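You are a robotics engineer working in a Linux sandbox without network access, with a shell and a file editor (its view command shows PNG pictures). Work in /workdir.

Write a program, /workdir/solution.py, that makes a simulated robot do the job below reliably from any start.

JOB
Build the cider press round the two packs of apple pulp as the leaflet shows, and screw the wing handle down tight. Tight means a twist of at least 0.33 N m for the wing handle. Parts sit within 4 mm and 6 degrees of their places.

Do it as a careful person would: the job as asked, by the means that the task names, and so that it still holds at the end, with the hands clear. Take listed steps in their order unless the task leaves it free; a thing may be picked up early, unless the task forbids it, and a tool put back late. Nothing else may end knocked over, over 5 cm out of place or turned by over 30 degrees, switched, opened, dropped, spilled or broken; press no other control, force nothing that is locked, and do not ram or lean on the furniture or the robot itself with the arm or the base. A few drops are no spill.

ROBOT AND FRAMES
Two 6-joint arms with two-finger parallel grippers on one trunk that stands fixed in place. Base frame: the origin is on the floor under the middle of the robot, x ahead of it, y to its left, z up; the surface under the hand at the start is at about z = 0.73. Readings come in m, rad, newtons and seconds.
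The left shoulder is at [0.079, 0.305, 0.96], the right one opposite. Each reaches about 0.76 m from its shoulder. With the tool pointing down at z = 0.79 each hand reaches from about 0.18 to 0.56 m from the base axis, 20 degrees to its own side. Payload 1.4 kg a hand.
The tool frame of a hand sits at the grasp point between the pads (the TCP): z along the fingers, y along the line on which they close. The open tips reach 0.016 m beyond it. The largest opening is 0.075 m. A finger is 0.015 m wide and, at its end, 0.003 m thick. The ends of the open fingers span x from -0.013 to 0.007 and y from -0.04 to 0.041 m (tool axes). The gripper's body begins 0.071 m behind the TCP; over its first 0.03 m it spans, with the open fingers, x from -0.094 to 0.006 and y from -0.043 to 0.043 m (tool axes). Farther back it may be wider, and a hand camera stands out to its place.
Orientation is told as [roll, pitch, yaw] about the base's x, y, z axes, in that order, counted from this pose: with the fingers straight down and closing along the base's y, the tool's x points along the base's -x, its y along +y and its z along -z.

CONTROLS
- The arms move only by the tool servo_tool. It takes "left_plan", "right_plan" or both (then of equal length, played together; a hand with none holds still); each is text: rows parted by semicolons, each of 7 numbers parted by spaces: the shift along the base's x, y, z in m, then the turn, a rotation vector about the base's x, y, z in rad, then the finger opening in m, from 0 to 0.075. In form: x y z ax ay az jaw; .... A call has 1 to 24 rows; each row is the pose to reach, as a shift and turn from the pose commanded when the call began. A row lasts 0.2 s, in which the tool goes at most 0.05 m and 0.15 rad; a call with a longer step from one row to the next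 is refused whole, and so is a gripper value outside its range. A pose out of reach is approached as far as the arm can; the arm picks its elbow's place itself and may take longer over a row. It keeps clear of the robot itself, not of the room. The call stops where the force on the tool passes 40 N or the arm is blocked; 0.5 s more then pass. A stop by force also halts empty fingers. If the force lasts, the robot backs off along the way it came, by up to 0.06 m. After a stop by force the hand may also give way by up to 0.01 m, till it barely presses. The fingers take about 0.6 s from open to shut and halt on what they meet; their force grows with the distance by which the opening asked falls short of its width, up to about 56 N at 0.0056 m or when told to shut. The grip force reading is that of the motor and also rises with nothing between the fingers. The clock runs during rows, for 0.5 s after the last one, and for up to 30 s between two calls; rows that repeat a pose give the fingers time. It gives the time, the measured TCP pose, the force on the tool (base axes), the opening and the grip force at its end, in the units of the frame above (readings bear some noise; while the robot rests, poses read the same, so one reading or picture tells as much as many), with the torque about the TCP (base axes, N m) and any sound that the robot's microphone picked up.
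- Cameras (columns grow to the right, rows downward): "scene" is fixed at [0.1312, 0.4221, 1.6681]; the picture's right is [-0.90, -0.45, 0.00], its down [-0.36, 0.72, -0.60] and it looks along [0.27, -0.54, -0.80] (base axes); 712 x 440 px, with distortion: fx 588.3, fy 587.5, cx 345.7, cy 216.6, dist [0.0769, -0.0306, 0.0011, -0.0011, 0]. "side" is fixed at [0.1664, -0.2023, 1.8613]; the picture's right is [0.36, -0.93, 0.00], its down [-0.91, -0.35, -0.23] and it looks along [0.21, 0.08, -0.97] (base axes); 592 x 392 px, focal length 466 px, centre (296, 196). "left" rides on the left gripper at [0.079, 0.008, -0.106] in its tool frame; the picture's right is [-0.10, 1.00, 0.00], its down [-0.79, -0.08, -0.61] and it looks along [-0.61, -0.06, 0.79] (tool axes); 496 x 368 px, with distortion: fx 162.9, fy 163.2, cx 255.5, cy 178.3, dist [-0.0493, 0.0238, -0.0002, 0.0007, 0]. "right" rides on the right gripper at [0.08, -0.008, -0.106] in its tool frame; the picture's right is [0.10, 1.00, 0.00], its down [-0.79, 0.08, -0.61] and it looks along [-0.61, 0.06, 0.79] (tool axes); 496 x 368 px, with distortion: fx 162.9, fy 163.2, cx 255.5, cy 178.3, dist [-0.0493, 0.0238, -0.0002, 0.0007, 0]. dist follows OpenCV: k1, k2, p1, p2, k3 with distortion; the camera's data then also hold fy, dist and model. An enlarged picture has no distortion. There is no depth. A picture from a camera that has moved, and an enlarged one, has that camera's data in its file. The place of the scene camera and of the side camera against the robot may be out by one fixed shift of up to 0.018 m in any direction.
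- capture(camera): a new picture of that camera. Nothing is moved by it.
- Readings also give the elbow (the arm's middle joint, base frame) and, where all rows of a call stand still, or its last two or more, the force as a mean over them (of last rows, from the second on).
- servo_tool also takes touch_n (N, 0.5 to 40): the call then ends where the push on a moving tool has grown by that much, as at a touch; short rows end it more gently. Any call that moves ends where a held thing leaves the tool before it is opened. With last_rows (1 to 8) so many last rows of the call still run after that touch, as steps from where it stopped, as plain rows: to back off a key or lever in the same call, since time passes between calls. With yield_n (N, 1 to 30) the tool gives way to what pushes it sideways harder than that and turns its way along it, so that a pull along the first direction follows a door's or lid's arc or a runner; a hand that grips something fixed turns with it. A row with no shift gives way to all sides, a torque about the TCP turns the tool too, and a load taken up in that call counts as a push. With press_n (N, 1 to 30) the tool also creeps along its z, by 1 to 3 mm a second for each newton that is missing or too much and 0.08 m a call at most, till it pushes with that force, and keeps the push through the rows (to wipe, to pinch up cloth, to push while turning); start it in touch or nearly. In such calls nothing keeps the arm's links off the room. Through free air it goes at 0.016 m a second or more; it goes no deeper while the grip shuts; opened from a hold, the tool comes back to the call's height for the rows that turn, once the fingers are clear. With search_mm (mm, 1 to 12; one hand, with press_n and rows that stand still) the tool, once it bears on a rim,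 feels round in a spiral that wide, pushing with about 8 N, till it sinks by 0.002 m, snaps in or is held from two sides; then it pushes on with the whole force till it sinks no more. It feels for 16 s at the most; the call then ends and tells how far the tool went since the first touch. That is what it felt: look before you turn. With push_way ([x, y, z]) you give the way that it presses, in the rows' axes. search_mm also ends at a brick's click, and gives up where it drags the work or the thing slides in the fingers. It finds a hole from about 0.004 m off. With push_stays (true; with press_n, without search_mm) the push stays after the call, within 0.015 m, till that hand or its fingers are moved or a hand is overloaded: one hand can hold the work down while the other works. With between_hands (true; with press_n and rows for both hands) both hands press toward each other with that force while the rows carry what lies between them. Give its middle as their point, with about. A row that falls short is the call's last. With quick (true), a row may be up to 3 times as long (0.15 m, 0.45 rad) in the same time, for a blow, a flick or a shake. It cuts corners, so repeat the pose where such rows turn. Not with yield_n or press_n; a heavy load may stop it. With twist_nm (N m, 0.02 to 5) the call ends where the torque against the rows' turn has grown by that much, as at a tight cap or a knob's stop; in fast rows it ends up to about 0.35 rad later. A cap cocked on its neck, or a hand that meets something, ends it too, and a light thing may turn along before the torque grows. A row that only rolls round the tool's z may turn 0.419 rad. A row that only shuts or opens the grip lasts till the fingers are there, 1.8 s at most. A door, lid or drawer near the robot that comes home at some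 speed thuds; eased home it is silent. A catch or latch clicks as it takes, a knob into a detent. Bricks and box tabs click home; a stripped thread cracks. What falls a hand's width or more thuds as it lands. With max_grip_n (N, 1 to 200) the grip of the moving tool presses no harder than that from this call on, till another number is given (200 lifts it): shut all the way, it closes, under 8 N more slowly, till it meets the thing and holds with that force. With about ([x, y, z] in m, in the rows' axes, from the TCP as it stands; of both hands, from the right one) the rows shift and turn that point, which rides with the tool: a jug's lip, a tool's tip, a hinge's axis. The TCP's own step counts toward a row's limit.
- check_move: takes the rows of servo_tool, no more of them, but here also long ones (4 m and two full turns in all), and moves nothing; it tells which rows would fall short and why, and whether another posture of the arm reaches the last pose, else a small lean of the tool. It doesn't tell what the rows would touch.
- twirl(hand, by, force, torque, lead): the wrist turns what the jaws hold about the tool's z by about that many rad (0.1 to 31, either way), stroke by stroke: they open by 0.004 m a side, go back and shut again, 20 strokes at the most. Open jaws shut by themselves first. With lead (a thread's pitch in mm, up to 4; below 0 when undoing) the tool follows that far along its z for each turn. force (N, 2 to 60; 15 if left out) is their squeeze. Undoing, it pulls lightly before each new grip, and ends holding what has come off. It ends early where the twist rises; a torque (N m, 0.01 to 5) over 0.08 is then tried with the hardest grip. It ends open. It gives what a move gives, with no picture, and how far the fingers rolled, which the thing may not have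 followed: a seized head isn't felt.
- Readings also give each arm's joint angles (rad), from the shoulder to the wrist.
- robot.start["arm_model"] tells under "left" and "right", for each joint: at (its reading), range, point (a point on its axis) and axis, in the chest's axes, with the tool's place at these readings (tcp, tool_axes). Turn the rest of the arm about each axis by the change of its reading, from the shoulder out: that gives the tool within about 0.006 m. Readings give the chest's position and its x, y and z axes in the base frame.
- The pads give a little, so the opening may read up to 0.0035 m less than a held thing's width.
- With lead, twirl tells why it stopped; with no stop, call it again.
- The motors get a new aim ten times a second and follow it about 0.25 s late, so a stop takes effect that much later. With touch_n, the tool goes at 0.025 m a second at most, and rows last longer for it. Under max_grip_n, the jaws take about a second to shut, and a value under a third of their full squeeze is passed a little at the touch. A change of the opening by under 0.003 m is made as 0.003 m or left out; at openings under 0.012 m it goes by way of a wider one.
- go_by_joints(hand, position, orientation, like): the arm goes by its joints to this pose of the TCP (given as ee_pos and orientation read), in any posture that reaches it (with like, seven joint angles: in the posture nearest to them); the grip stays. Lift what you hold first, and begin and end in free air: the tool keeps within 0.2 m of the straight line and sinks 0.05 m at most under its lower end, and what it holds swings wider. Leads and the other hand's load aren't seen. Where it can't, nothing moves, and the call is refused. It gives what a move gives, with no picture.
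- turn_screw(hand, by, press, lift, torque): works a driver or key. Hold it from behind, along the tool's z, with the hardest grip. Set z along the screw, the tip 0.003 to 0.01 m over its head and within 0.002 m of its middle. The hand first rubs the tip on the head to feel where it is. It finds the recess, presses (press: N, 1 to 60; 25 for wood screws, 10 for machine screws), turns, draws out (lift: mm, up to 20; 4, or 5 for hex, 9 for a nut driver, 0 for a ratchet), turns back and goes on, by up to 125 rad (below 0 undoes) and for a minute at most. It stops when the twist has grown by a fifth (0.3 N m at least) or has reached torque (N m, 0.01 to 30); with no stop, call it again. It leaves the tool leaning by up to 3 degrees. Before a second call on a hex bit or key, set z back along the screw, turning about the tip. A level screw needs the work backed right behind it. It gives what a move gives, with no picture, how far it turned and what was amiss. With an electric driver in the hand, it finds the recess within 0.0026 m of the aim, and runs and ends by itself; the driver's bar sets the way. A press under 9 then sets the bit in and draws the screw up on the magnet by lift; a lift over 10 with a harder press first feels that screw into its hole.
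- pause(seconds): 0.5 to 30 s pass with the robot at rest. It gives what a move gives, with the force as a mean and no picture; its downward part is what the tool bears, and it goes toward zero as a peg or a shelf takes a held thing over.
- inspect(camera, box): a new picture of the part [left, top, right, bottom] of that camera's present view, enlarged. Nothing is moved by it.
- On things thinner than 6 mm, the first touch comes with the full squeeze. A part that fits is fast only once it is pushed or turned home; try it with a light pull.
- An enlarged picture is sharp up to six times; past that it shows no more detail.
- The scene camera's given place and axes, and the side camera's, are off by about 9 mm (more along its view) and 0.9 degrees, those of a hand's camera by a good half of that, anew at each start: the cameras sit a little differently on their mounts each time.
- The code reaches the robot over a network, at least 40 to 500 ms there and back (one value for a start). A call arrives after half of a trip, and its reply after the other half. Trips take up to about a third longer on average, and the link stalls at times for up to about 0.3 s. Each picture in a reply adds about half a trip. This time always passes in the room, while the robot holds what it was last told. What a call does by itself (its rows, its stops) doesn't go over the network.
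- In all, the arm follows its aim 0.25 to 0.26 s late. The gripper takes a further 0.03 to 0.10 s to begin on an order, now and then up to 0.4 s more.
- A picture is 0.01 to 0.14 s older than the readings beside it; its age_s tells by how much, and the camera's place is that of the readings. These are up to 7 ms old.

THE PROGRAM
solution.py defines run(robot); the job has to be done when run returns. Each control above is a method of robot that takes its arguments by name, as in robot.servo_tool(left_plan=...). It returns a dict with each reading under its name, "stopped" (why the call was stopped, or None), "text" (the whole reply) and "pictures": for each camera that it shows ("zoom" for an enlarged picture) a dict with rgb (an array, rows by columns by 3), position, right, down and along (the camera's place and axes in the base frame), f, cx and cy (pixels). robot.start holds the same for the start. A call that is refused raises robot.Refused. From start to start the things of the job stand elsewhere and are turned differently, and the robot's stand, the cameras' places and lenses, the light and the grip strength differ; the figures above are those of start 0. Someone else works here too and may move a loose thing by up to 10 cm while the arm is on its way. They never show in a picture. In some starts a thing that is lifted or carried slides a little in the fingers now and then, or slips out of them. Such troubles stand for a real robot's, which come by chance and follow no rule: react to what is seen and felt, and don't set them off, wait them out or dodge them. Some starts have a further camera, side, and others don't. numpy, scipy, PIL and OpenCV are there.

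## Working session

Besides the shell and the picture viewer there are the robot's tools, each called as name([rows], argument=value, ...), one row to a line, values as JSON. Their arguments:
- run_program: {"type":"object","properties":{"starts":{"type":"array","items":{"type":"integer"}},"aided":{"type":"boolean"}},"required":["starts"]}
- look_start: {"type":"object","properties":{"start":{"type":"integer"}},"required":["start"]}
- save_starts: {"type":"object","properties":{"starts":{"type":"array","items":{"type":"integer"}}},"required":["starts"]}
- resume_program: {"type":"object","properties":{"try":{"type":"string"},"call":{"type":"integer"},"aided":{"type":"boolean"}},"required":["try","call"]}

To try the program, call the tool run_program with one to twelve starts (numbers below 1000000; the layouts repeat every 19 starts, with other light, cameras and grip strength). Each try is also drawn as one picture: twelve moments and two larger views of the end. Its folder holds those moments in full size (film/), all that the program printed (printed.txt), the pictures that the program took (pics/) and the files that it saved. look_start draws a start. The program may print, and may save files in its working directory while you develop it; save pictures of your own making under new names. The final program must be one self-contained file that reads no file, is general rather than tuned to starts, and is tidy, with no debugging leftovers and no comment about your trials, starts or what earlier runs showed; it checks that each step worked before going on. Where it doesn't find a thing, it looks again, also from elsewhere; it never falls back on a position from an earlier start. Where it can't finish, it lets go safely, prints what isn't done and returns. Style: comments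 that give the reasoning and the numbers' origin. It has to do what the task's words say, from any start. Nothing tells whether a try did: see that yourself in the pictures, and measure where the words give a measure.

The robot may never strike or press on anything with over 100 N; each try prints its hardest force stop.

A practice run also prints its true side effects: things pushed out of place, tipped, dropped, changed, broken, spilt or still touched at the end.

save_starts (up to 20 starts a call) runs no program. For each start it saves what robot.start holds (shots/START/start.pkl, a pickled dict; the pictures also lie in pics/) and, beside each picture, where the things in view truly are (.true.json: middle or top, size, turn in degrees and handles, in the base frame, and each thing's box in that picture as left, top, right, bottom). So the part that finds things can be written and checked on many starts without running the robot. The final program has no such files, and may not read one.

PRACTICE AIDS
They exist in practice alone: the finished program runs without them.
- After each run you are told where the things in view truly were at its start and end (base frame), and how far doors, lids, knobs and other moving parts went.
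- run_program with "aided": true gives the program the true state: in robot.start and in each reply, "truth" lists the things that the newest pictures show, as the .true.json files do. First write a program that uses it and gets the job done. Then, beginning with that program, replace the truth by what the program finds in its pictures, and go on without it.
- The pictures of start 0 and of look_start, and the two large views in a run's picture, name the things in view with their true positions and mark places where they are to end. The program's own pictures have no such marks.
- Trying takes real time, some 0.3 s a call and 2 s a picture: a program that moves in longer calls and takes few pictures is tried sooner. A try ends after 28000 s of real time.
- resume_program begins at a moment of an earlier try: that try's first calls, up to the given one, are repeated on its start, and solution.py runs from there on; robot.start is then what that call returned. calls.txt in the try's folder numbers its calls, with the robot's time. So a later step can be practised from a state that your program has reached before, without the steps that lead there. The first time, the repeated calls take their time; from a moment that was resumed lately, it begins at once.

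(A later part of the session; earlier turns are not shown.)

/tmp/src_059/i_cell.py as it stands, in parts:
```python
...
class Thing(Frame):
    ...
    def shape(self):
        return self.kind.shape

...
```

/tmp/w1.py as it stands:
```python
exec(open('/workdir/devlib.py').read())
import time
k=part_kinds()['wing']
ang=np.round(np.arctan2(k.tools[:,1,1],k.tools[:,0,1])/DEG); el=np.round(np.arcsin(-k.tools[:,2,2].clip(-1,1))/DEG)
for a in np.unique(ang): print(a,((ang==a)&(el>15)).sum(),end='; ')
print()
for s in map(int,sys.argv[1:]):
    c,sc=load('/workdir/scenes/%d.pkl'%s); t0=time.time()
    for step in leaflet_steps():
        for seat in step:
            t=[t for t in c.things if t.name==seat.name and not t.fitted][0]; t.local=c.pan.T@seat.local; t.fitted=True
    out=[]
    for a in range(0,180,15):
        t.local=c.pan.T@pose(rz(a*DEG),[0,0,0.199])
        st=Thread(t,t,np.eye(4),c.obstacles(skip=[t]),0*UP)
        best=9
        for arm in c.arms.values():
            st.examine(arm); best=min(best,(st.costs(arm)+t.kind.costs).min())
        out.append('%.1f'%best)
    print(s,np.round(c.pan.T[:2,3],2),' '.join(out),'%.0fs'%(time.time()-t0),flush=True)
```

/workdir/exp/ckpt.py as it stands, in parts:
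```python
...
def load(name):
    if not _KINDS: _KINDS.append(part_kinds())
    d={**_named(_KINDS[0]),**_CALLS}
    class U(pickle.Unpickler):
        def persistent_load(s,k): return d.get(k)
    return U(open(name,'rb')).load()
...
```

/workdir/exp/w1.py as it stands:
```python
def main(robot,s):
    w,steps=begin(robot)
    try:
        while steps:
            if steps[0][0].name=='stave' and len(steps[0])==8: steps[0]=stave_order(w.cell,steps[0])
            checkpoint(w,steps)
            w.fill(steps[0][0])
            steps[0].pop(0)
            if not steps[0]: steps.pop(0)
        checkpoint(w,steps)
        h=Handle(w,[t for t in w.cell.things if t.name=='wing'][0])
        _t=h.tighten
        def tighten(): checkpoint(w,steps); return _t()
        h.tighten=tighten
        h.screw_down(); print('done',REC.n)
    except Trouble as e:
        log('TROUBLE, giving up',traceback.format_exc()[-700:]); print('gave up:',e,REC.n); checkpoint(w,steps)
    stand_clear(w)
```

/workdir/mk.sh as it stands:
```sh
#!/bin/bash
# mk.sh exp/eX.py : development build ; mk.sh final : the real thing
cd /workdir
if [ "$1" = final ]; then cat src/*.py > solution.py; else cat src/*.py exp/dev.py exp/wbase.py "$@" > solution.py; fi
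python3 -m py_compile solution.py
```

```bash
cd /workdir && cat > /tmp/chk.py <<'E'
import numpy as np
# start: pan(x,y,turn); staves; packs; plates; hoop; block; collar   (mm, degrees; from the run's reply)
D={
95:"519 -228 -84|477 -256 -62,561 -280 -151,514 -285 163,585 -198 118,590 -244 -107,502 -173 -152,472 -209 -107,549 -168 163|505 -228 95,560 -225 -85|559 -224 -84,502 -228 95|529 -226 -84|532 -228 -86|531 -227 0",
96:"422 -7 -80|486 29 -57,383 -38 -58,401 47 33,374 9 -103,495 -18 -102,421 -65 168,468 -56 -147,448 56 168|408 -11 99,463 0 -80|462 0 -80,405 -11 100|435 -5 -80|436 -5 -82|435 -5 0",
97:"496 -132 -95|450 -151 -72,527 -191 -162,454 -104 -117,489 -74 18,563 -160 -117,536 -78 -27,480 -187 -27,567 -114 -72|480 -129 85,538 -136 -95|537 -135 -95,478 -131 84|507 -134 -95|509 -134 -96|508 -133 0",
98:"466 42 -83|538 27 -106,532 74 -61,425 14 119,495 103 164,449 97 -151,462 -15 164,419 61 74,509 -10 -151|506 48 -87,451 41 97|508 47 -84,450 39 96|478 46 97|478 43 -85|478 43 0",
99:"524 25 -83|590 56 120,596 10 -106,483 -4 -61,567 -27 -151,553 85 164,507 79 -151,478 42 74,520 -33 165|565 30 -84,510 21 97|567 25 -83,509 21 97|537 25 -82|536 25 -84|537 25 0",
100:"462 -6 -102|423 26 -124,525 -43 -124,439 -60 146,462 52 11,534 4 101,508 43 -34,413 -20 -79,485 -69 -169|447 -2 76,502 -11 -102|501 -14 -102,446 -3 78|472 -8 -100|474 -9 -103|474 -9 0",
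101:"535 204 -91|491 228 -114,490 181 -69,572 260 156,603 178 -114,525 261 -160,605 225 111,569 146 -158,522 147 156|520 204 88,575 204 -91|575 202 -92,517 204 88|546 202 -91|546 203 -93|548 203 0",
102:"461 147 -83|420 118 119,414 165 -106,443 202 -151,490 207 164,503 95 -151,533 132 -106,527 178 119,457 89 164|502 154 -84,445 141 97|501 153 -84,443 143 96|472 149 -83|474 148 -85|474 148 0",
103:"503 -207 -82|575 -220 -104,463 -236 121,501 -264 166,530 -145 166,547 -258 -149,568 -173 -59,456 -190 -104,484 -152 -149|487 -206 99,543 -202 -83|543 -202 -82,486 -209 98|514 -205 -82|515 -205 -83|516 -205 0",
104:"506 110 -93|463 136 -116,576 129 -71,498 167 -161,545 164 -26,491 54 154,574 82 -116,460 89 109,538 51 -161|491 111 86,546 108 -94|546 106 -94,489 110 86|518 108 -93|518 108 -96|518 108 0"}
e=lambda a:np.exp(1j*np.radians(a)); w=lambda a,p:abs((a+p/2)%p-p/2)
for s,t in D.items():
    G=[np.array([r.split() for r in g.split(',')],float) for g in t.split('|')]
    x,y,a=G[0][0]; a+=90; sp=x+1j*y+12.3*e(a); out=[]
    for name,g,places in zip('stave pack plate hoop block collar'.split(),G[1:],([(61.6,a+22.5+45*k) for k in range(8)],[(28.2,a),(28.2,a+180)],[(29.6,a),(29.6,a+180)],[(0,a)],[(0,a)],[(0,a)])):
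        P=np.array([sp+r*e(b) for r,b in places]); d=abs((g[:,0]+1j*g[:,1])[:,None]-P); k=d.argmin(1); assert len(set(k))==len(places)
        turn=max(w(g[i,2]+90-places[j][1],360 if name in('pack','plate') else 180) for i,j in enumerate(k))*(name!='collar')
        out.append('%s %.1fmm %.0f°'%(name,d.min(1).max(),turn))
    print(s,' | '.join(out))
E
python3 /tmp/chk.py
python3 - <<'E'
import glob,cv2,numpy as np
ims=[]
for s in range(95,105):
    z=sorted(glob.glob(f'/workdir/runs/059_start{s}/pics/*_zoom.png'),key=lambda p:int(p.split('/')[-1].split('_')[0]))[-4:]
    import json
    # the most level view among the last four
    best=min(z,key=lambda p:abs(json.load(open(p[:-3]+'json'))['along'][2]))
    im=cv2.imread(best); im=cv2.resize(im,(380,int(380*im.shape[0]/im.shape[1]))); c=np.zeros((330,380,3),np.uint8); c[:min(330,len(im))]=im[:330]
    cv2.putText(c,str(s),(4,20),0,0.7,(0,255,255),2); ims.append(c)
ims+=[np.zeros_like(ims[0])]*2
cv2.imwrite('/tmp/ends.png',np.vstack([np.hstack(ims[k:k+4]) for k in (0,4,8)]))
E
```

```text
95 stave 0.9mm 0° | pack 2.5mm 1° | plate 1.8mm 1° | hoop 2.3mm 0° | block 1.5mm 2° | collar 0.4mm 0°
96 stave 1.1mm 0° | pack 2.1mm 1° | plate 1.3mm 0° | hoop 0.9mm 0° | block 1.9mm 2° | collar 0.9mm 0°
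97 stave 1.5mm 0° | pack 1.7mm 0° | plate 1.0mm 1° | hoop 1.6mm 0° | block 1.2mm 1° | collar 0.3mm 0°
98 stave 1.1mm 0° | pack 1.2mm 4° | plate 1.5mm 1° | hoop 2.5mm 0° | block 0.5mm 2° | collar 0.5mm 0°
99 stave 1.6mm 0° | pack 2.7mm 1° | plate 5.3mm 0° | hoop 1.7mm 1° | block 1.5mm 1° | collar 1.7mm 0°
100 stave 1.5mm 0° | pack 3.4mm 2° | plate 2.1mm 0° | hoop 2.1mm 2° | block 0.4mm 1° | collar 0.4mm 0°
101 stave 1.5mm 2° | pack 0.9mm 1° | plate 2.3mm 1° | hoop 2.2mm 0° | block 1.5mm 2° | collar 1.1mm 0°
102 stave 0.9mm 0° | pack 4.1mm 1° | plate 2.1mm 1° | hoop 1.3mm 0° | block 0.9mm 2° | collar 0.9mm 0°
103 stave 1.6mm 0° | pack 3.2mm 1° | plate 1.7mm 0° | hoop 1.2mm 0° | block 0.3mm 1° | collar 0.9mm 0°
104 stave 1.0mm 0° | pack 0.9mm 1° | plate 2.6mm 1° | hoop 1.4mm 0° | block 1.4mm 3° | collar 1.4mm 0°
```

View /tmp/ends.png

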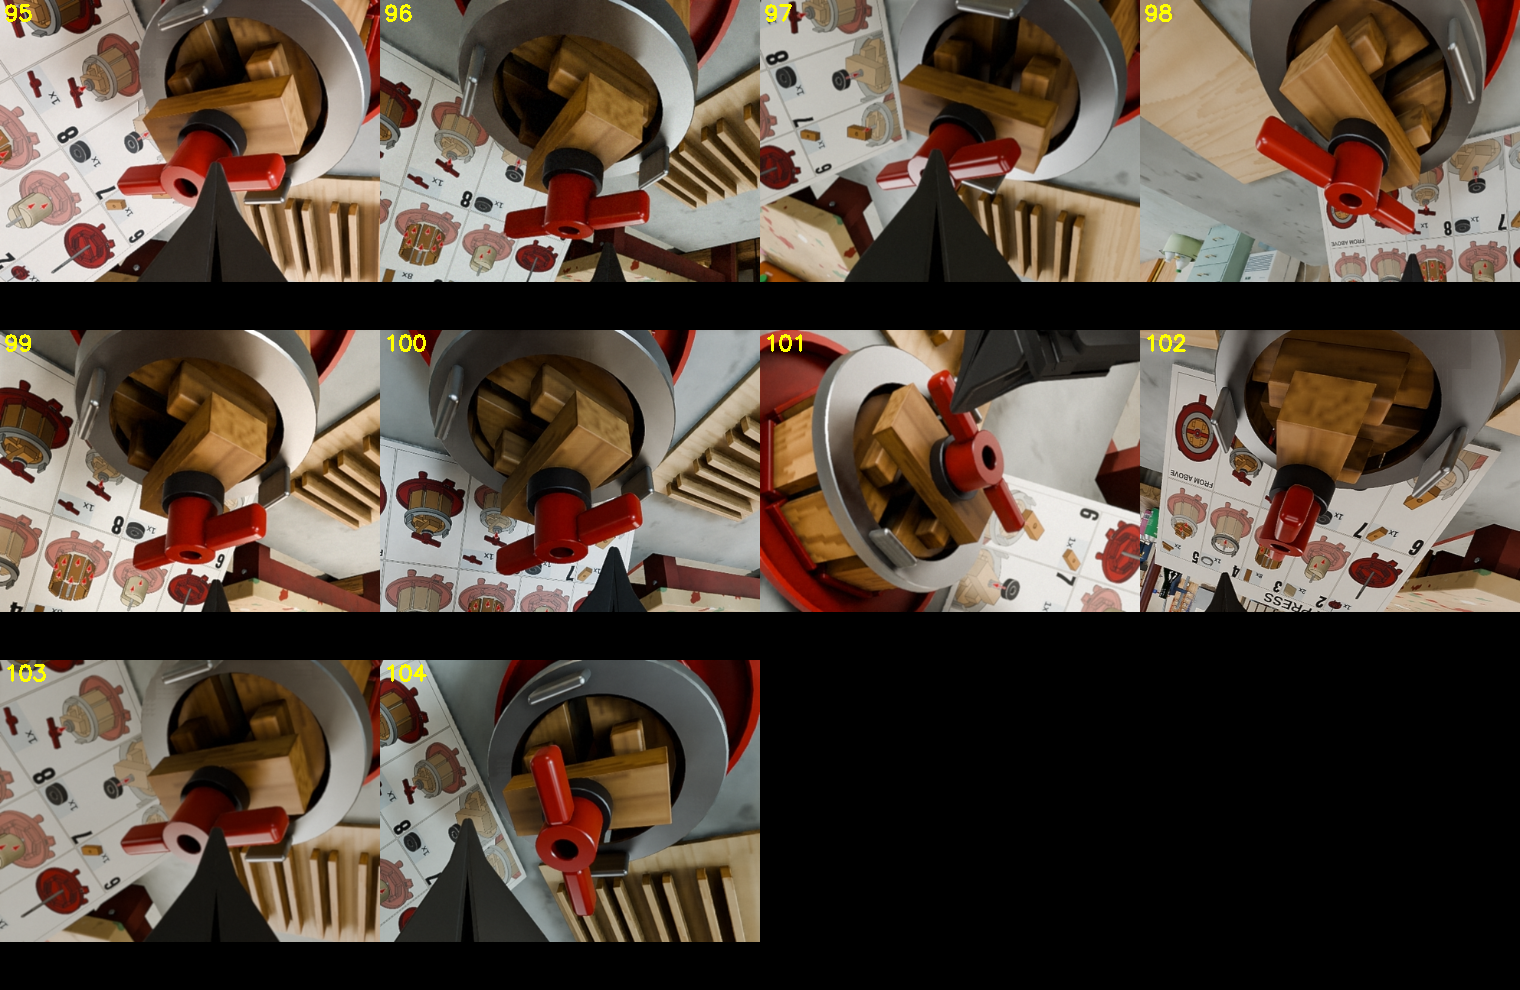

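```bash
cd /workdir && cat > /tmp/p1.py <<'E'
import glob,json,sys,numpy as np
s=sys.argv[1]
z=sorted(glob.glob(f'/workdir/runs/059_start{s}/pics/*.json'),key=lambda p:int(p.split('/')[-1].split('_')[0]))
print(json.load(open(z[-1])))
print(len(z), z[0], z[-1])
E
python3 /tmp/p1.py 99; ls runs/059_start99/film; cat src/h_sight.py | sed -n 1,141p
```

```text
{'position': [0.4226, -0.2669, 1.7538], 'right': [0.9999, -0.0147, 0.0], 'down': [-0.0139, -0.9445, -0.3283], 'along': [0.0048, 0.3283, -0.9446], 'f': 2064.7, 'cx': 10.9, 'cy': 219.8, 'age_s': 0.052}
324 /workdir/runs/059_start99/pics/000_left.json /workdir/runs/059_start99/pics/1090_zoom.json
00_0s.png
01_41s.png
02_97s.png
03_193s.png
04_273s.png
05_381s.png
06_558s.png
07_771s.png
08_1006s.png
09_1245s.png
10_1456s.png
11_1651s.png
# --------------------------------------------------------------------- sight
class Camera(Frame):
    """A camera, fixed or on an arm. The task gives 9 mm and 0.9 degrees for the former, half for the latter."""

    def __init__(self, belief, name, picture, arm=None):
        self.name, self.lens = name, View(picture)
        if arm:
            super().__init__(belief, arm, inv(arm.reading) @ self.lens.given, spread6(4, 0.6))
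        else:
            super().__init__(belief, None, self.lens.given, spread6([10, 10, 14], 0.9))

    def box_round(self, pts):
        """The part of the picture that holds the points, enlarged six times at the most; None if out of view."""
        pts = apply(inv(self.T), pts)
        px = self.lens.project(pts[pts[:, 2] > 0.02])
        size = np.array([self.lens.width, self.lens.height], float)
        if not self.lens.inside(px).any():
            return None
        low, high = np.clip(px.min(0), 0, size), np.clip(px.max(0), 0, size)
        half = size / 2 * min(1, max(1 / 6, 1.12 * ((high - low) / size).max()))
        middle = np.clip((low + high) / 2, half, size - half)
        return [int(round(v)) for v in np.r_[middle - half, middle + half]]


class Shot(Frame):
    """A picture with the place that its camera had, which later findings still refine."""

    def __init__(self, camera, picture, robot_then):
        super().__init__(camera.belief, camera, np.eye(4), np.zeros(6))
        self.attach(None)
        self.name, self.view, self.robot_then = camera.name, View(picture), robot_then


def softened(info, X, middle):
    """What is left of a fit's information, as a factor. Lens and model leave about 0.1 mm and 0.05 degrees however
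    many edges agree; and a size that is out by half a percent puts the thing that much farther off or nearer."""
    ray = np.r_[middle - inv(X)[:3, 3], np.zeros(3)]
    return np.linalg.inv(np.eye(6) + info @ (np.diag(spread6(0.1, 0.05) ** 2) + 0.005 ** 2 * np.outer(ray, ray)))


class Outline:
    """The edge samples of a shape at pose X (camera frame) that neither it nor `screens` hide."""

    def __init__(self, lens, shape, X, screens=(), most=500):
        self.lens = lens
        points, tangents, stretch, sharp = shape.outline(inv(X)[:3, 3])
        pick = np.linspace(0, len(points) - 1, min(len(points), 2 * most)).astype(int)
        self.points, self.tangents = points[pick], tangents[pick]
        ends = apply(X, sharp[pick])
        ranges = np.linalg.norm(ends, axis=1)
        px, _, length = self.place(X)
        keep = lens.inside(px) & (ends[:, 2] > 0.02) & (length * ranges > 0.25 * lens.focal[0])
        for k, (screen, T) in enumerate([(shape, X), *screens]):
            if keep.any():
                rays = (ends[keep] / ranges[keep, None]) @ T[:3, :3]
                keep[keep] = screen.depth(inv(T)[:3, 3], rays, 0.0006) > ranges[keep] - (0.003 if k else 0.0012)
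        self.points, self.tangents = self.points[keep], self.tangents[keep]
        self.count = int(keep.sum())
        self.scale = lens.focal[0] / np.maximum(ends[keep, 2], 0.02)
        _, index, members = np.unique(stretch[pick][keep], return_inverse=True, return_counts=True)
        # A stretch of edge counts as one measurement, and a short one as less.
        self.share = 1 / np.maximum(members[index], 4)

    def place(self, X):
        """Pixels and normals of the samples at pose X, and how many pixels a metre along the edge makes."""
        px = self.lens.project(apply(X, self.points))
        along = (self.lens.project(apply(X, self.points + 1e-4 * self.tangents)) - px) / 1e-4
        length = np.linalg.norm(along, axis=1) + 1e-9
        return px, along[:, ::-1] * [-1, 1] / length[:, None], length

    def motion(self, X):
        """How the pixels move with a twist of the shape: [sample, 2, 6]."""
        px = self.lens.project(apply(X, self.points))
        moved = np.array([nudged(X, 1e-6 * twist) for twist in np.eye(6)])
        return np.moveaxis(self.lens.project(apply(moved, self.points)) - px, 0, 2) / 1e-6

    def error(self, rough):
        """Spread (px) of a stretch about the model, for a shape that is true to `rough` m."""
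        return np.hypot(0.45, rough * self.scale)

    def promise(self, X, rough):
        """The information on the pose that a picture is likely to give, if half of the edges show."""
        J = np.einsum("nij,ni->nj", self.motion(X), self.place(X)[1])
        info = J.T @ (J * (0.5 * self.share / self.error(rough) ** 2)[:, None])
        return softened(info, X, self.points.mean(0)) @ info


class Fit:
    """The pose of an outline that suits a picture best, from a start and held by a prior at X0."""

    def __init__(self, view, outline, X0, prior, rough, start, gates):
        firmness, error = np.linalg.inv(prior), outline.error(rough)
        X = nudged(X0, start)
        for gate in (*gates, 0, 0):
            gate = np.hypot(gate, np.hypot(0.9, error))
            px, normals, _ = outline.place(X)
            offsets, strengths = view.edges_near(px, normals, int(2.5 * gate.max() + 1))
            strengths = strengths * np.exp(-0.5 * (offsets / gate[:, None]) ** 2)
            best = np.arange(outline.count), strengths.argmax(1)
            miss, match = offsets[best], strengths[best]
            J = np.einsum("nij,ni->nj", outline.motion(X), normals)
            weights = match * outline.share / (gate ** 2 - 0.9 ** 2)
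            self.pose, self.info, self.pull = X, J.T @ (J * weights[:, None]), J.T @ (weights * miss)
            away = twist_of(inv(X0) @ X)
            X = nudged(X, np.linalg.solve(self.info + firmness, self.pull - firmness @ away))
        soften = softened(self.info, X, outline.points.mean(0))
        self.info, self.pull, self.stretches = soften @ self.info, soften @ self.pull, outline.share.sum()
        self.quality = float(match @ outline.share / self.stretches)
        self.surprise = float(away @ firmness @ away)
        self.merit = 3 * self.quality * min(self.stretches, 40) - self.surprise / 2


def match(view, outline, X0, prior, rough):
    """Fit an outline to a picture; where the prior leaves it more than a few pixels, try many starts."""
    px, normals, _ = outline.place(X0)
    motion = outline.motion(X0)
    across = np.einsum("nij,ni->nj", motion, normals)
    reach = math.sqrt(np.einsum("ni,ij,nj->n", across, prior, across).mean())
    fits = [Fit(view, outline, X0, prior, rough, np.zeros(6), [min(reach, 5), min(reach / 2, 2)])]
    if reach > 2:
        rng = np.random.default_rng(1)
        root = np.linalg.cholesky(prior)
        few = rng.permutation(outline.count)[:160]
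        draws = 1.3 * rng.normal(size=(int(min(4000, 300 * reach)), 6))
        blur = min(8, 2 + int(reach / 4))
        while True:
            moved = px[few] + np.einsum("nij,hj->hni", motion[few] @ root, draws)
            scores = view.edge_score(moved, normals[few], blur).mean(1) - 0.002 * (draws ** 2).sum(1)
            draws = draws[np.argsort(-scores)[:25]]
            if blur <= 1:
                break
            draws = np.vstack([draws, np.repeat(draws, 30, 0) + rng.normal(size=(750, 6)) * min(0.5, blur / reach)])
            blur = int(blur / 1.5)
        tried = [np.zeros(6)]
        for twist in draws @ root.T:
            if len(tried) < 5 and all(np.abs(across @ (twist - other)).mean() > 1.5 for other in tried):
                tried.append(twist)
                fits.append(Fit(view, outline, X0, prior, rough, twist, [3, 2, 1]))
    return max(fits, key=lambda fit: fit.merit)
```

```bash
cd /workdir && sed -n 76,215p src/i_cell.py; cat /tmp/st.py; python3 /tmp/st.py 043
```

```text
        for arm in self.arms.values():
            bodies += [body for body in arm.bodies() if not (arm is camera.parent and body[0] is STALK)]
        return bodies

    def hidden(self, camera, pts):
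        """Which of the points the arms hide from a camera, or hid in a shot."""
        rays = pts - camera.T[:3, 3]
        ranges = np.linalg.norm(rays, axis=1)
        bodies = camera.robot_then if isinstance(camera, Shot) else self.robot_before(camera)
        depths = [shape.depth(apply(inv(T), camera.T[:3, 3]), rays / ranges[:, None] @ T[:3, :3]) for shape, T, *_ in bodies]
        return np.min(depths, 0) < ranges

    def shoot(self, camera, pts=None):
        """Take a picture, enlarged round the points if there are any; None if they are out of view."""
        if pts is None:
            reply = self.robot.capture(camera=camera.name)
        elif box := camera.box_round(pts):
            reply = self.robot.inspect(camera=camera.name, box=box)
        else:
            return None
        return Shot(camera, next(iter(reply["pictures"].values())), self.robot_before(camera))

    def try_fit(self, shot, thing):
        """Fit a thing to a shot; None if too little of it would be in view."""
        X, screens = inv(shot.T) @ thing.T, self.screens(shot, thing)
        outline = Outline(shot.view, thing.shape, X, screens)
        if outline.share.sum() < 3:
            return None
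        prior = self.belief.spread(thing, shot) + np.diag(spread6(0.3, 0.1) ** 2)
        fit = match(shot.view, outline, X, prior, thing.kind.rough)
        if np.abs(apply(fit.pose, thing.shape.corners) - apply(X, thing.shape.corners)).max() > 0.006:
            # So far from where it was expected, other edges of it are in view.
            outline = Outline(shot.view, thing.shape, fit.pose, screens)
            if outline.share.sum() >= 3:
                fit = Fit(shot.view, outline, X, prior, thing.kind.rough, twist_of(inv(X) @ fit.pose), [3, 2, 1])
        fit.good = fit.quality > (0.5 if thing.name == "pan" else 0.4) and fit.surprise < 40
        return fit

    def track(self, shot, thing):
        """Fit a thing to a shot, and take the result in if it is good."""
        fit = self.try_fit(shot, thing)
        if fit and fit.good:
            self.belief.fuse(thing, shot, fit.pose, fit.info, fit.pull)
        return fit

    def reconcile(self, thing, shots):
        """Track a thing in all the shots, beginning with the one whose fit the others bear out best; returns the fits."""
        def fits(order):
            return [fit for shot in order if (fit := self.track(shot, thing))]

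        def merit(order):
            with self.belief.trial():
                return sum(fit.merit for fit in fits(order))

        return fits(max((shots[k:] + shots[:k] for k in range(len(shots))), key=merit, default=[]))

    @contextlib.contextmanager
    def all_views(self, pts, marks):
        """Shots of the points from every camera, each with the `marks` tracked in it."""
        shots = [shot for camera in self.cameras.values() if (shot := self.shoot(camera, pts))]
        for shot, mark in itertools.product(shots, marks):
            self.track(shot, mark)
        yield shots
        for shot in shots:
            self.belief.retire(shot)

    def choose_turn(self, thing, shots, turns):
        """Turn a thing about its z by the one of `turns` (degrees) in which it suits the shots best."""
        def merit(T):
            thing.local = T
            return sum(fit.merit for shot in shots if (fit := self.try_fit(shot, thing)))

        thing.local = max([thing.local @ pose(rz(a * DEG)) for a in turns], key=merit)

    def look(self, camera, things, pts=None):
        """Take a picture round `pts` (or round the things) and track the things in turn."""
        shot = self.shoot(camera, np.vstack([apply(t.T, t.shape.points) for t in things]) if pts is None else pts)
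        if shot is None:
            return {}
        fits = {thing: self.track(shot, thing) for thing in things}
        self.belief.retire(shot)
        return {thing: fit for thing, fit in fits.items() if fit}

    def measure(self, thing, base, point, enough):
        """Look from the cameras that tell most, till `point` of a thing is known against `base` to `enough` (m).

        Returns the fits of the thing.
        """
        near = apply(base.T, base.shape.points) if isinstance(base, Thing) else np.zeros((0, 3))
        near = near[np.linalg.norm(near - apply(thing.T, point), axis=1) < 0.07]
        pts = np.vstack([apply(thing.T, thing.shape.points), near])
        things = [t for t in (base, thing) if isinstance(t, Thing)]
        cameras, fits = list(self.cameras.values()), []

        def doubt(cov):
            H = adjoint(pose(None, -point)) @ self.belief.relation(thing, base)
            spread = H @ cov @ H.T
            return math.sqrt(np.trace(spread[:3, :3]) + 0.025 ** 2 * np.trace(spread[3:, 3:]))

        def promise(camera):
            box, cov = camera.box_round(pts), self.belief.cov
            for t in things if box else ():
                X = inv(camera.T) @ t.T
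                outline = Outline(camera.lens.enlarged(box), t.shape, X, self.screens(camera, t), 150)
                if outline.share.sum() >= 3:
                    H, info = self.belief.relation(t, camera), outline.promise(X, t.kind.rough)
                    PH = cov @ H.T
                    cov = cov - PH @ np.linalg.solve(np.eye(6) + info @ H @ PH, info) @ PH.T
            return doubt(cov)

        while cameras and len(fits) < 3:
            now, outlook = doubt(self.belief.cov), [promise(camera) for camera in cameras]
            # A fit to the wrong edges may pass as good, but hardly twice, and never as very good.
            sure = sum(1 + (fit.quality > 0.55) for fit in fits if fit.good) >= 2
            if sure and (now < enough or min(outlook) > 0.88 * now):
                break
            fit = self.look(cameras.pop(int(np.argmin(outlook))), things, pts).get(thing)
            fits += [fit] if fit else []
        return fits

    def find_fingers(self, arm):
        """A hand's camera sits some millimetres off its given place: measure that on the fingers."""
        camera, jaws = self.cameras[arm.hand], finger_shape([1, -1], arm.opening)
        shot = self.shoot(camera, apply(arm.T, jaws.edges[jaws.edges[:, 14] < 2, :3]))
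        self.belief.retire(shot)
        X = inv(camera.T) @ arm.T
        prior = self.belief.spread(arm, camera) + np.diag(spread6(0.3, 0.1) ** 2)
        fit = match(shot.view, Outline(shot.view, jaws, X), X, prior, 0.0004)
        if fit.quality > 0.45:
            self.belief.fuse(arm, camera, fit.pose, fit.info, fit.pull)
        return fit.quality > 0.45

    def obstacles(self, arm=None, skip=()):
        """What `arm` must keep clear of; with no arm, all that stays where it is."""
        bodies = [(t.shape, t.T) for t in self.things if t not in skip and not isinstance(t.parent, Arm)]
        if arm:
            other = self.other(arm)
            bodies += other.bodies() + ([(other.held.shape, other.held.T)] if other.held else [])
        return bodies + self.fixtures
import glob,re,numpy as np,sys
D={}
for f in sorted(glob.glob('runs/*/log.txt')):
    if f.split('/')[1][:3]<sys.argv[1]: continue
    plan=''
    for l in open(f):
        if ' PLAN ' in l: plan=l.strip()
        m=re.search(r'(NOT )?SEATED (\w+) \[(.*?)\] \[(.*?)\]',l)
        if m: D.setdefault(m[2],[]).append((np.array(m[3].split(),float),np.array(m[4].split(),float),f.split('/')[1],plan))
for k,v in D.items():
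    e=np.array([np.linalg.norm(a[0]) for a in v]); print(k,len(v),'pct50/90/max',np.round(np.percentile(e,[50,90,100]),1),'mean',np.round(np.mean([a[0] for a in v],0),1),'sd',np.round(np.std([a[0] for a in v],0),1))
    for a in sorted(v,key=lambda a:-np.linalg.norm(a[0]))[:5 if k in('plate','pack') else 2]: print('    ',a[0],a[1],a[2],a[3][:110])
pack 35 pct50/90/max [1.6 2.3 2.6] mean [-0.2  0.2 -0.3] sd [1.3 0.9 0.5]
     [ 0.5 -2.5 -0.2] [ 0.76  0.41 -1.4 ] 043_start84 59 PLAN pack 0 right w34 z74: [ 0.35 -0.03] e59 o22 d0 c0.5 > [ 0.54 -0.24] e60 o22 d1 c0.3 SEAT  2s
     [ 1.4  1.3 -1.3] [-0.29  0.08 -0.18] 043_start80 235 PLAN pack 180 right w37 z84: [ 0.34 -0.07] e38 o22 d0 c0.1 > [0.51 0.  ] e37 o12 d5 c1.1 SEAT  2s
     [ 2.1  0.6 -0.7] [-0.15 -0.03 -0.48] 051_start80 230 PLAN pack 180 right w37 z84: [ 0.34 -0.07] e37 o22 d0 c0.1 > [0.51 0.  ] e37 o12 d5 c1.1 SEAT  2s
     [-1.4  1.3 -1.2] [-0.21  0.27 -0.05] 043_start82 54 PLAN pack 0 left w34 z74: [0.38 0.57] e75 o22 d0 c0.0 > [0.57 0.23] e75 o22 d1 c1.5 SEAT  1s
     [-1.9  1.2  0.1] [ 0.19 -0.04 -0.09] 052_start91 572 PLAN pack 180 left w38 z84: [0.31 0.27] e82 o22 d0 c0.0 > [0.41 0.16] e82 o12 d1 c0.7 SEAT  4s
stave 121 pct50/90/max [ 0.6  1.  44.7] mean [-0.   0.3 -0.8] sd [0.3 2.6 3.1]
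     [  2.5  28.  -34.7] [-56.7  -75.98 -56.89] 052_start89 167 PLAN stave -112 left w42 z98: [0.46 0.45] e89 o22 d0 c0.0 > [0.48 0.15] e89 o22 d1 c0.1 SEAT  5s
     [0.1 3.1 0.2] [-3.73 -0.37 -0.25] 043_start79 358 PLAN stave -22 left w42 z105: [0.57 0.3 ] e60 o22 d0 c0.0 > [0.54 0.02] e60 o22 d9 c1.8 SEAT  0s
hoop 16 pct50/90/max [1.4 2.1 3.4] mean [0.2 0.1 0.2] sd [1.2 0.9 0.2]
     [2.9 1.7 0.3] [-0.17 -0.06 -0.08] 043_start87 464 PLAN hoop 0 right w5 z32: [ 0.57 -0.32] e52 o22 d0 c0.6 > [ 0.55 -0.09] e52 o22 d5 c0.3 SEAT  1s
     [-1.7 -1.4  0.3] [ 0.08 -0.01 -0.5 ] 052_start93 686 PLAN hoop 0 right w5 z32: [ 0.52 -0.23] e52 o22 d0 c0.6 > [0.45 0.  ] e52 o22 d5 c0.3 SEAT  1s
plate 36 pct50/90/max [2.1 4.4 5. ] mean [-1.1  0.4 -1.1] sd [1.5 1.1 1. ]
     [-2.   2.9 -3.6] [-0.23 -1.09 -0.07] 043_start85 512 PLAN plate 0 left w59 z39: [0.54 0.11] e21 o15 d0 c0.6 > [0.54 0.11] e22 o15 d1 c0.1 SEAT  3s
     [-2.9  1.9 -3.6] [ 0.03 -1.21 -0.45] 043_start85 482 PLAN plate 0 left w59 z39: [0.54 0.11] e21 o15 d0 c0.7 > [0.54 0.11] e22 o15 d1 c0.1 SEAT  3s
     [-2.7  2.2 -2.9] [ 0.15 -1.39 -0.3 ] 043_start85 419 PLAN plate 0 left w59 z33: [ 0.44 -0.13] e34 o15 d0 c0.0 > [0.54 0.11] e37 o15 d12 c0.8 SEAT  3s
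     [-3.7 -0.  -2.5] [ 0.8  -1.19 -0.73] 043_start86 493 PLAN plate 0 right w59 z39: [ 0.57 -0.25] e29 o15 d0 c0.6 > [ 0.57 -0.25] e30 o15 d1 c0.2 SEAT  1s
     [-3.7 -0.2 -2.4] [ 0.57 -1.2  -0.1 ] 043_start86 566 PLAN plate 0 right w59 z39: [ 0.57 -0.25] e21 o15 d0 c0.5 > [ 0.57 -0.25] e22 o15 d1 c0.4 SEAT  1s
block 14 pct50/90/max [1.3 1.7 2.9] mean [ 0.1  0.1 -0.7] sd [1.  0.5 0.5]
     [-1.7 -0.2 -2.4] [-0.51  0.31 -0.21] 043_start86 630 PLAN block 0 right w36 z15: [ 0.57 -0.58] e52 o12 d0 c0.5 > [ 0.54 -0.25] e52 o22 d1 c0.1 SEAT  0s
     [ 1.3 -0.9 -0.7] [ 0.49  0.11 -0.17] 052_start92 832 PLAN block 0 left w36 z14: [0.41 0.04] e44 o12 d0 c0.8 > [0.49 0.17] e45 o22 d1 c0.1 SEAT  1s
collar 14 pct50/90/max [0.9 1.5 2.4] mean [ 0.1 -0.  -0.5] sd [0.6 0.4 0.6]
     [-0.7 -0.  -2.3] [1.02 0.49 0.03] 043_start86 657 PLAN collar 0 right w38 z14: [ 0.34 -0.57] e45 o22 d0 c0.4 > [ 0.54 -0.25] e45 o22 d1 c0.1 SEAT  2s
     [ 1.1 -0.7 -1.1] [ 0.28 -0.91  1.04] 043_start80 823 PLAN collar 0 right w38 z14: [ 0.34 -0.34] e70 o22 d0 c0.4 > [0.54 0.03] e44 o22 d8 c1.0 SEAT  3s
wing 14 pct50/90/max [0.8 1.1 1.3] mean [ 0.1 -0.1 -0.7] sd [0.3 0.3 0.3]
     [ 0.2 -0.2 -1.3] [-0.1  -0.55  0.21] 043_start83 651 PLAN wing 0 left w30 z22: [ 0.31 -0.04] e59 o22 d0 c0.1 > [0.48 0.14] e60 o22 d0 c0.0 SEAT  12s
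     [ 0.5 -0.4 -1. ] [-0.36  0.47 62.14] 043_start87 691 PLAN wing 0 right w30 z16: [ 0.39 -0.25] e44 o22 d0 c0.2 > [ 0.54 -0.03] e45 o22 d0 c0.0 SEAT  15s
```

```bash
cd /workdir && ./mk.sh exp/w1.py && head -c 700 shots/0/pics/000_scene.true.json; echo; df -h /workdir | tail -1
```

```text
{"time_s": 0.0, "things": [{"name": "press pan", "centre": [0.519, -0.228, 0.838], "size": [0.214, 0.239, 0.216], "yaw": -84.0, "tilt": 0, "foot_top_z": [0.73, 0.945], "box": [256, 108, 376, 228]}, {"name": "oak stave", "centre": [0.621, 0.115, 0.796], "size": [0.042, 0.011, 0.115], "yaw": -93.0, "tilt": 0, "foot_top_z": [0.739, 0.854], "box": [147, 260, 182, 312]}, {"name": "oak stave", "centre": [0.616, 0.026, 0.796], "size": [0.042, 0.011, 0.115], "yaw": -93.0, "tilt": 0, "foot_top_z": [0.739, 0.854], "box": [183, 220, 213, 272]}, {"name": "oak stave", "centre": [0.566, 0.118, 0.796], "size": [0.042, 0.011, 0.115], "yaw": -93.0, "tilt": 0, "foot_top_z": [0.739, 0.854], "box": [175, 274, 2
/dev/vda        252G   14G   68G  17% /
```

run_program(starts=[99,102,100,103,87,85], aided=true)

```text
start 99: the program ran to its end; ended at 1568 s after 1043 calls; force stops 0; side effects: none; picture: runs/060_start99/film.png
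truly, at the start (base frame, m): press pan middle [0.524, 0.025, 0.838], turned -83.0 degrees; oak stave middle [0.621, 0.383, 0.796], turned -87.0 degrees; oak stave middle [0.625, 0.293, 0.796], turned -87.0 degrees; oak stave middle [0.566, 0.381, 0.796], turned -87.0 degrees; oak stave middle [0.57, 0.291, 0.796], turned -87.0 degrees; oak stave middle [0.511, 0.378, 0.796], turned -87.0 degrees; oak stave middle [0.515, 0.288, 0.796], turned -87.0 degrees; oak stave middle [0.456, 0.376, 0.796], turned -87.0 degrees; oak stave middle [0.46, 0.286, 0.796], turned -87.0 degrees; pack of apple pulp middle [0.38, 0.398, 0.786], turned -140.0 degrees; half round plate middle [0.45, -0.197, 0.757], turned -90.0 degrees; pack of apple pulp middle [0.297, 0.293, 0.75], turned -117.0 degrees; half round plate middle [0.449, -0.309, 0.757], turned -90.0 degrees; basket hoop middle [0.563, -0.223, 0.759], turned -90.0 degrees; bridge block middle [0.58, -0.336, 0.751], turned -90.0 degrees; thrust collar middle [0.34, -0.343, 0.745], turned -164.0 degrees
truly, at the end (base frame, m): press pan middle [0.524, 0.025, 0.838], turned -83.0 degrees; oak stave middle [0.477, 0.043, 0.817], turned -105.0 degrees; oak stave middle [0.483, -0.004, 0.817], turned -60.0 degrees; oak stave middle [0.591, 0.056, 0.817], turned 120.0 degrees; oak stave middle [0.596, 0.01, 0.817], turned -106.0 degrees; oak stave middle [0.52, -0.033, 0.817], turned 164.0 degrees; oak stave middle [0.553, 0.086, 0.817], turned -16.0 degrees; oak stave middle [0.506, 0.08, 0.817], turned 30.0 degrees; oak stave middle [0.567, -0.027, 0.817], turned -151.0 degrees; pack of apple pulp middle [0.564, 0.03, 0.807], turned -84.0 degrees; half round plate middle [0.566, 0.028, 0.872], turned -83.0 degrees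; pack of apple pulp middle [0.507, 0.025, 0.807], turned 97.0 degrees; half round plate middle [0.508, 0.02, 0.872], turned 97.0 degrees; basket hoop middle [0.536, 0.026, 0.881], turned -83.0 degrees; bridge block middle [0.537, 0.026, 0.903], turned -84.0 degrees; thrust collar middle [0.537, 0.025, 0.922], turned 97.0 degrees
done 1041

start 102: the program ran to its end; ended at 1337 s after 771 calls; force stops 0; side effects: none; picture: runs/060_start102/film.png
truly, at the start (base frame, m): press pan middle [0.461, 0.147, 0.838], turned -83.0 degrees; oak stave middle [0.577, 0.465, 0.796], turned -93.0 degrees; oak stave middle [0.572, 0.375, 0.796], turned -93.0 degrees; oak stave middle [0.522, 0.468, 0.796], turned -93.0 degrees; oak stave middle [0.517, 0.378, 0.796], turned -93.0 degrees; oak stave middle [0.467, 0.471, 0.796], turned -93.0 degrees; oak stave middle [0.462, 0.381, 0.796], turned -93.0 degrees; oak stave middle [0.412, 0.473, 0.796], turned -93.0 degrees; oak stave middle [0.407, 0.384, 0.796], turned -93.0 degrees; pack of apple pulp middle [0.352, 0.488, 0.786], turned -93.0 degrees; half round plate middle [0.406, -0.072, 0.757], turned -85.0 degrees; pack of apple pulp middle [0.269, 0.338, 0.751], turned 152.0 degrees; half round plate middle [0.416, -0.183, 0.757], turned -85.0 degrees; basket hoop middle [0.522, -0.087, 0.759], turned -85.0 degrees; bridge block middle [0.549, -0.198, 0.751], turned -85.0 degrees; thrust collar middle [0.349, -0.184, 0.746], turned -47.0 degrees
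truly, at the end (base frame, m): press pan middle [0.461, 0.147, 0.838], turned -83.0 degrees; oak stave middle [0.42, 0.118, 0.817], turned 119.0 degrees; oak stave middle [0.414, 0.165, 0.817], turned -106.0 degrees; oak stave middle [0.503, 0.094, 0.817], turned -151.0 degrees; oak stave middle [0.49, 0.207, 0.817], turned 164.0 degrees; oak stave middle [0.443, 0.202, 0.817], turned -151.0 degrees; oak stave middle [0.533, 0.132, 0.817], turned -106.0 degrees; oak stave middle [0.527, 0.178, 0.817], turned 119.0 degrees; oak stave middle [0.456, 0.089, 0.817], turned 164.0 degrees; pack of apple pulp middle [0.502, 0.154, 0.807], turned -84.0 degrees; half round plate middle [0.502, 0.152, 0.872], turned -84.0 degrees; pack of apple pulp middle [0.447, 0.144, 0.807], turned 97.0 degrees; half round plate middle [0.445, 0.145, 0.872], turned 96.0 degrees; basket hoop middle [0.472, 0.149, 0.881], turned -84.0 degrees; bridge block middle [0.474, 0.148, 0.903], turned -85.0 degrees; thrust collar middle [0.473, 0.148, 0.922], turned -15.0 degrees
done 769

start 100: the program ran to its end; ended at 1151 s after 676 calls; force stops 0; side effects: none; picture: runs/060_start100/film.png
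truly, at the start (base frame, m): press pan middle [0.461, -0.006, 0.838], turned -102.0 degrees; oak stave middle [0.617, 0.333, 0.796], turned -95.0 degrees; oak stave middle [0.609, 0.243, 0.796], turned -95.0 degrees; oak stave middle [0.562, 0.338, 0.796], turned -95.0 degrees; oak stave middle [0.555, 0.248, 0.796], turned -95.0 degrees; oak stave middle [0.507, 0.342, 0.796], turned -95.0 degrees; oak stave middle [0.5, 0.252, 0.796], turned -95.0 degrees; oak stave middle [0.452, 0.347, 0.796], turned -95.0 degrees; oak stave middle [0.445, 0.257, 0.796], turned -95.0 degrees; pack of apple pulp middle [0.386, 0.372, 0.786], turned -4.0 degrees; half round plate middle [0.442, -0.241, 0.757], turned -90.0 degrees; pack of apple pulp middle [0.363, 0.231, 0.786], turned 140.0 degrees; half round plate middle [0.442, -0.353, 0.757], turned -90.0 degrees; basket hoop middle [0.556, -0.267, 0.759], turned -90.0 degrees; bridge block middle [0.573, -0.38, 0.751], turned -90.0 degrees; thrust collar middle [0.371, -0.371, 0.746], turned -90.0 degrees
truly, at the end (base frame, m): press pan middle [0.461, -0.006, 0.838], turned -102.0 degrees; oak stave middle [0.422, 0.026, 0.817], turned -124.0 degrees; oak stave middle [0.413, -0.02, 0.817], turned -79.0 degrees; oak stave middle [0.534, 0.004, 0.817], turned 101.0 degrees; oak stave middle [0.508, 0.043, 0.817], turned -34.0 degrees; oak stave middle [0.462, 0.052, 0.817], turned 11.0 degrees; oak stave middle [0.485, -0.069, 0.817], turned -169.0 degrees; oak stave middle [0.439, -0.059, 0.817], turned 146.0 degrees; oak stave middle [0.524, -0.043, 0.817], turned -124.0 degrees; pack of apple pulp middle [0.446, 0.0, 0.807], turned 78.0 degrees; half round plate middle [0.501, -0.015, 0.872], turned -102.0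 degrees; pack of apple pulp middle [0.502, -0.013, 0.807], turned -102.0 degrees; half round plate middle [0.444, -0.003, 0.872], turned 78.0 degrees; basket hoop middle [0.473, -0.008, 0.881], turned -101.0 degrees; bridge block middle [0.474, -0.009, 0.903], turned -102.0 degrees; thrust collar middle [0.474, -0.009, 0.922], turned -163.0 degrees
done 674

start 103: the program ran to its end; ended at 1382 s after 752 calls; force stops 0; side effects: none; picture: runs/060_start103/film.png
truly, at the start (base frame, m): press pan middle [0.503, -0.207, 0.838], turned -82.0 degrees; oak stave middle [0.613, 0.119, 0.796], turned -91.0 degrees; oak stave middle [0.611, 0.029, 0.796], turned -91.0 degrees; oak stave middle [0.558, 0.12, 0.796], turned -91.0 degrees; oak stave middle [0.556, 0.03, 0.796], turned -91.0 degrees; oak stave middle [0.503, 0.121, 0.796], turned -91.0 degrees; oak stave middle [0.501, 0.031, 0.796], turned -91.0 degrees; oak stave middle [0.448, 0.122, 0.796], turned -91.0 degrees; oak stave middle [0.446, 0.032, 0.796], turned -91.0 degrees; pack of apple pulp middle [0.377, 0.069, 0.786], turned 108.0 degrees; half round plate middle [0.441, -0.436, 0.757], turned -81.0 degrees; pack of apple pulp middle [0.385, -0.037, 0.786], turned -173.0 degrees; half round plate middle [0.459, -0.546, 0.757], turned -81.0 degrees; basket hoop middle [0.558, -0.444, 0.759], turned -81.0 degrees; bridge block middle [0.592, -0.552, 0.751], turned -81.0 degrees; thrust collar middle [0.385, -0.602, 0.746], turned 65.0 degrees
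truly, at the end (base frame, m): press pan middle [0.503, -0.207, 0.838], turned -82.0 degrees; oak stave middle [0.574, -0.22, 0.818], turned -104.0 degrees; oak stave middle [0.463, -0.237, 0.817], turned -59.0 degrees; oak stave middle [0.5, -0.264, 0.817], turned 166.0 degrees; oak stave middle [0.53, -0.145, 0.817], turned 166.0 degrees; oak stave middle [0.547, -0.258, 0.817], turned -149.0 degrees; oak stave middle [0.568, -0.173, 0.817], turned -59.0 degrees; oak stave middle [0.456, -0.19, 0.817], turned -104.0 degrees; oak stave middle [0.484, -0.152, 0.817], turned -149.0 degrees; pack of apple pulp middle [0.489, -0.209, 0.807], turned 99.0 degrees; half round plate middle [0.543, -0.201, 0.872], turned -82.0 degrees; pack of apple pulp middle [0.543, -0.202, 0.807], turned -82.0 degrees; half round plate middle [0.486, -0.209, 0.872], turned 97.0 degrees; basket hoop middle [0.514, -0.205, 0.882], turned -81.0 degrees; bridge block middle [0.515, -0.205, 0.903], turned -83.0 degrees; thrust collar middle [0.516, -0.206, 0.922], turned 164.0 degrees
done 749

start 87: the program ran to its end; ended at 1238 s after 770 calls; force stops 0; side effects: none; picture: runs/060_start87/film.png
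truly, at the start (base frame, m): press pan middle [0.532, -0.026, 0.838], turned -82.0 degrees; oak stave middle [0.623, 0.345, 0.796], turned -88.0 degrees; oak stave middle [0.627, 0.255, 0.796], turned -88.0 degrees; oak stave middle [0.568, 0.342, 0.796], turned -88.0 degrees; oak stave middle [0.572, 0.253, 0.796], turned -88.0 degrees; oak stave middle [0.513, 0.34, 0.796], turned -88.0 degrees; oak stave middle [0.517, 0.25, 0.796], turned -88.0 degrees; oak stave middle [0.458, 0.338, 0.796], turned -88.0 degrees; oak stave middle [0.462, 0.248, 0.796], turned -88.0 degrees; pack of apple pulp middle [0.367, 0.344, 0.786], turned 176.0 degrees; half round plate middle [0.461, -0.225, 0.757], turned -91.0 degrees; pack of apple pulp middle [0.38, 0.192, 0.786], turned -15.0 degrees; half round plate middle [0.46, -0.337, 0.757], turned -91.0 degrees; basket hoop middle [0.575, -0.252, 0.759], turned -91.0 degrees; bridge block middle [0.59, -0.365, 0.751], turned -91.0 degrees; thrust collar middle [0.397, -0.401, 0.744], turned -81.0 degrees
truly, at the end (base frame, m): press pan middle [0.532, -0.026, 0.838], turned -82.0 degrees; oak stave middle [0.514, 0.028, 0.817], turned -150.0 degrees; oak stave middle [0.485, -0.009, 0.817], turned -105.0 degrees; oak stave middle [0.598, 0.006, 0.817], turned -60.0 degrees; oak stave middle [0.575, -0.078, 0.817], turned -150.0 degrees; oak stave middle [0.491, -0.056, 0.817], turned 120.0 degrees; oak stave middle [0.529, -0.084, 0.817], turned -15.0 degrees; oak stave middle [0.561, 0.034, 0.817], turned 165.0 degrees; oak stave middle [0.604, -0.04, 0.817], turned -105.0 degrees; pack of apple pulp middle [0.515, -0.027, 0.807], turned 101.0 degrees; half round plate middle [0.573, -0.023, 0.872], turned -83.0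 degrees; pack of apple pulp middle [0.574, -0.021, 0.807], turned -83.0 degrees; half round plate middle [0.517, -0.031, 0.872], turned 97.0 degrees; basket hoop middle [0.543, -0.025, 0.881], turned -83.0 degrees; bridge block middle [0.545, -0.025, 0.903], turned -83.0 degrees; thrust collar middle [0.545, -0.025, 0.922], turned 21.0 degrees
done 767

start 85: the program ran to its end; ended at 1307 s after 846 calls; force stops 0; side effects: none; picture: runs/060_start85/film.png
truly, at the start (base frame, m): press pan middle [0.506, 0.109, 0.838], turned -93.0 degrees; oak stave middle [0.614, 0.438, 0.796], turned -87.0 degrees; oak stave middle [0.618, 0.348, 0.796], turned -87.0 degrees; oak stave middle [0.559, 0.435, 0.796], turned -87.0 degrees; oak stave middle [0.563, 0.345, 0.796], turned -87.0 degrees; oak stave middle [0.504, 0.433, 0.796], turned -87.0 degrees; oak stave middle [0.508, 0.343, 0.796], turned -87.0 degrees; oak stave middle [0.449, 0.43, 0.796], turned -87.0 degrees; oak stave middle [0.453, 0.34, 0.796], turned -87.0 degrees; pack of apple pulp middle [0.351, 0.485, 0.786], turned -126.0 degrees; half round plate middle [0.451, -0.128, 0.757], turned -89.0 degrees; pack of apple pulp middle [0.393, 0.326, 0.786], turned -87.0 degrees; half round plate middle [0.413, -0.287, 0.757], turned -97.0 degrees; basket hoop middle [0.565, -0.152, 0.759], turned -89.0 degrees; bridge block middle [0.584, -0.265, 0.751], turned -89.0 degrees; thrust collar middle [0.339, -0.273, 0.743], turned -9.0 degrees
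truly, at the end (base frame, m): press pan middle [0.506, 0.11, 0.838], turned -93.0 degrees; oak stave middle [0.462, 0.135, 0.817], turned -116.0 degrees; oak stave middle [0.46, 0.088, 0.817], turned -71.0 degrees; oak stave middle [0.498, 0.167, 0.817], turned -161.0 degrees; oak stave middle [0.545, 0.164, 0.817], turned -26.0 degrees; oak stave middle [0.491, 0.053, 0.817], turned 154.0 degrees; oak stave middle [0.574, 0.082, 0.817], turned -116.0 degrees; oak stave middle [0.576, 0.129, 0.817], turned 109.0 degrees; oak stave middle [0.538, 0.051, 0.817], turned -161.0 degrees; pack of apple pulp middle [0.489, 0.109, 0.807], turned 87.0 degrees; half round plate middle [0.548, 0.107, 0.872], turned -93.0 degrees; pack of apple pulp middle [0.546, 0.107, 0.807], turned -94.0 degrees; half round plate middle [0.49, 0.109, 0.872], turned 86.0 degrees; basket hoop middle [0.518, 0.108, 0.881], turned -94.0 degrees; bridge block middle [0.518, 0.108, 0.903], turned -94.0 degrees; thrust collar middle [0.518, 0.108, 0.922], turned 46.0 degrees
done 844
```

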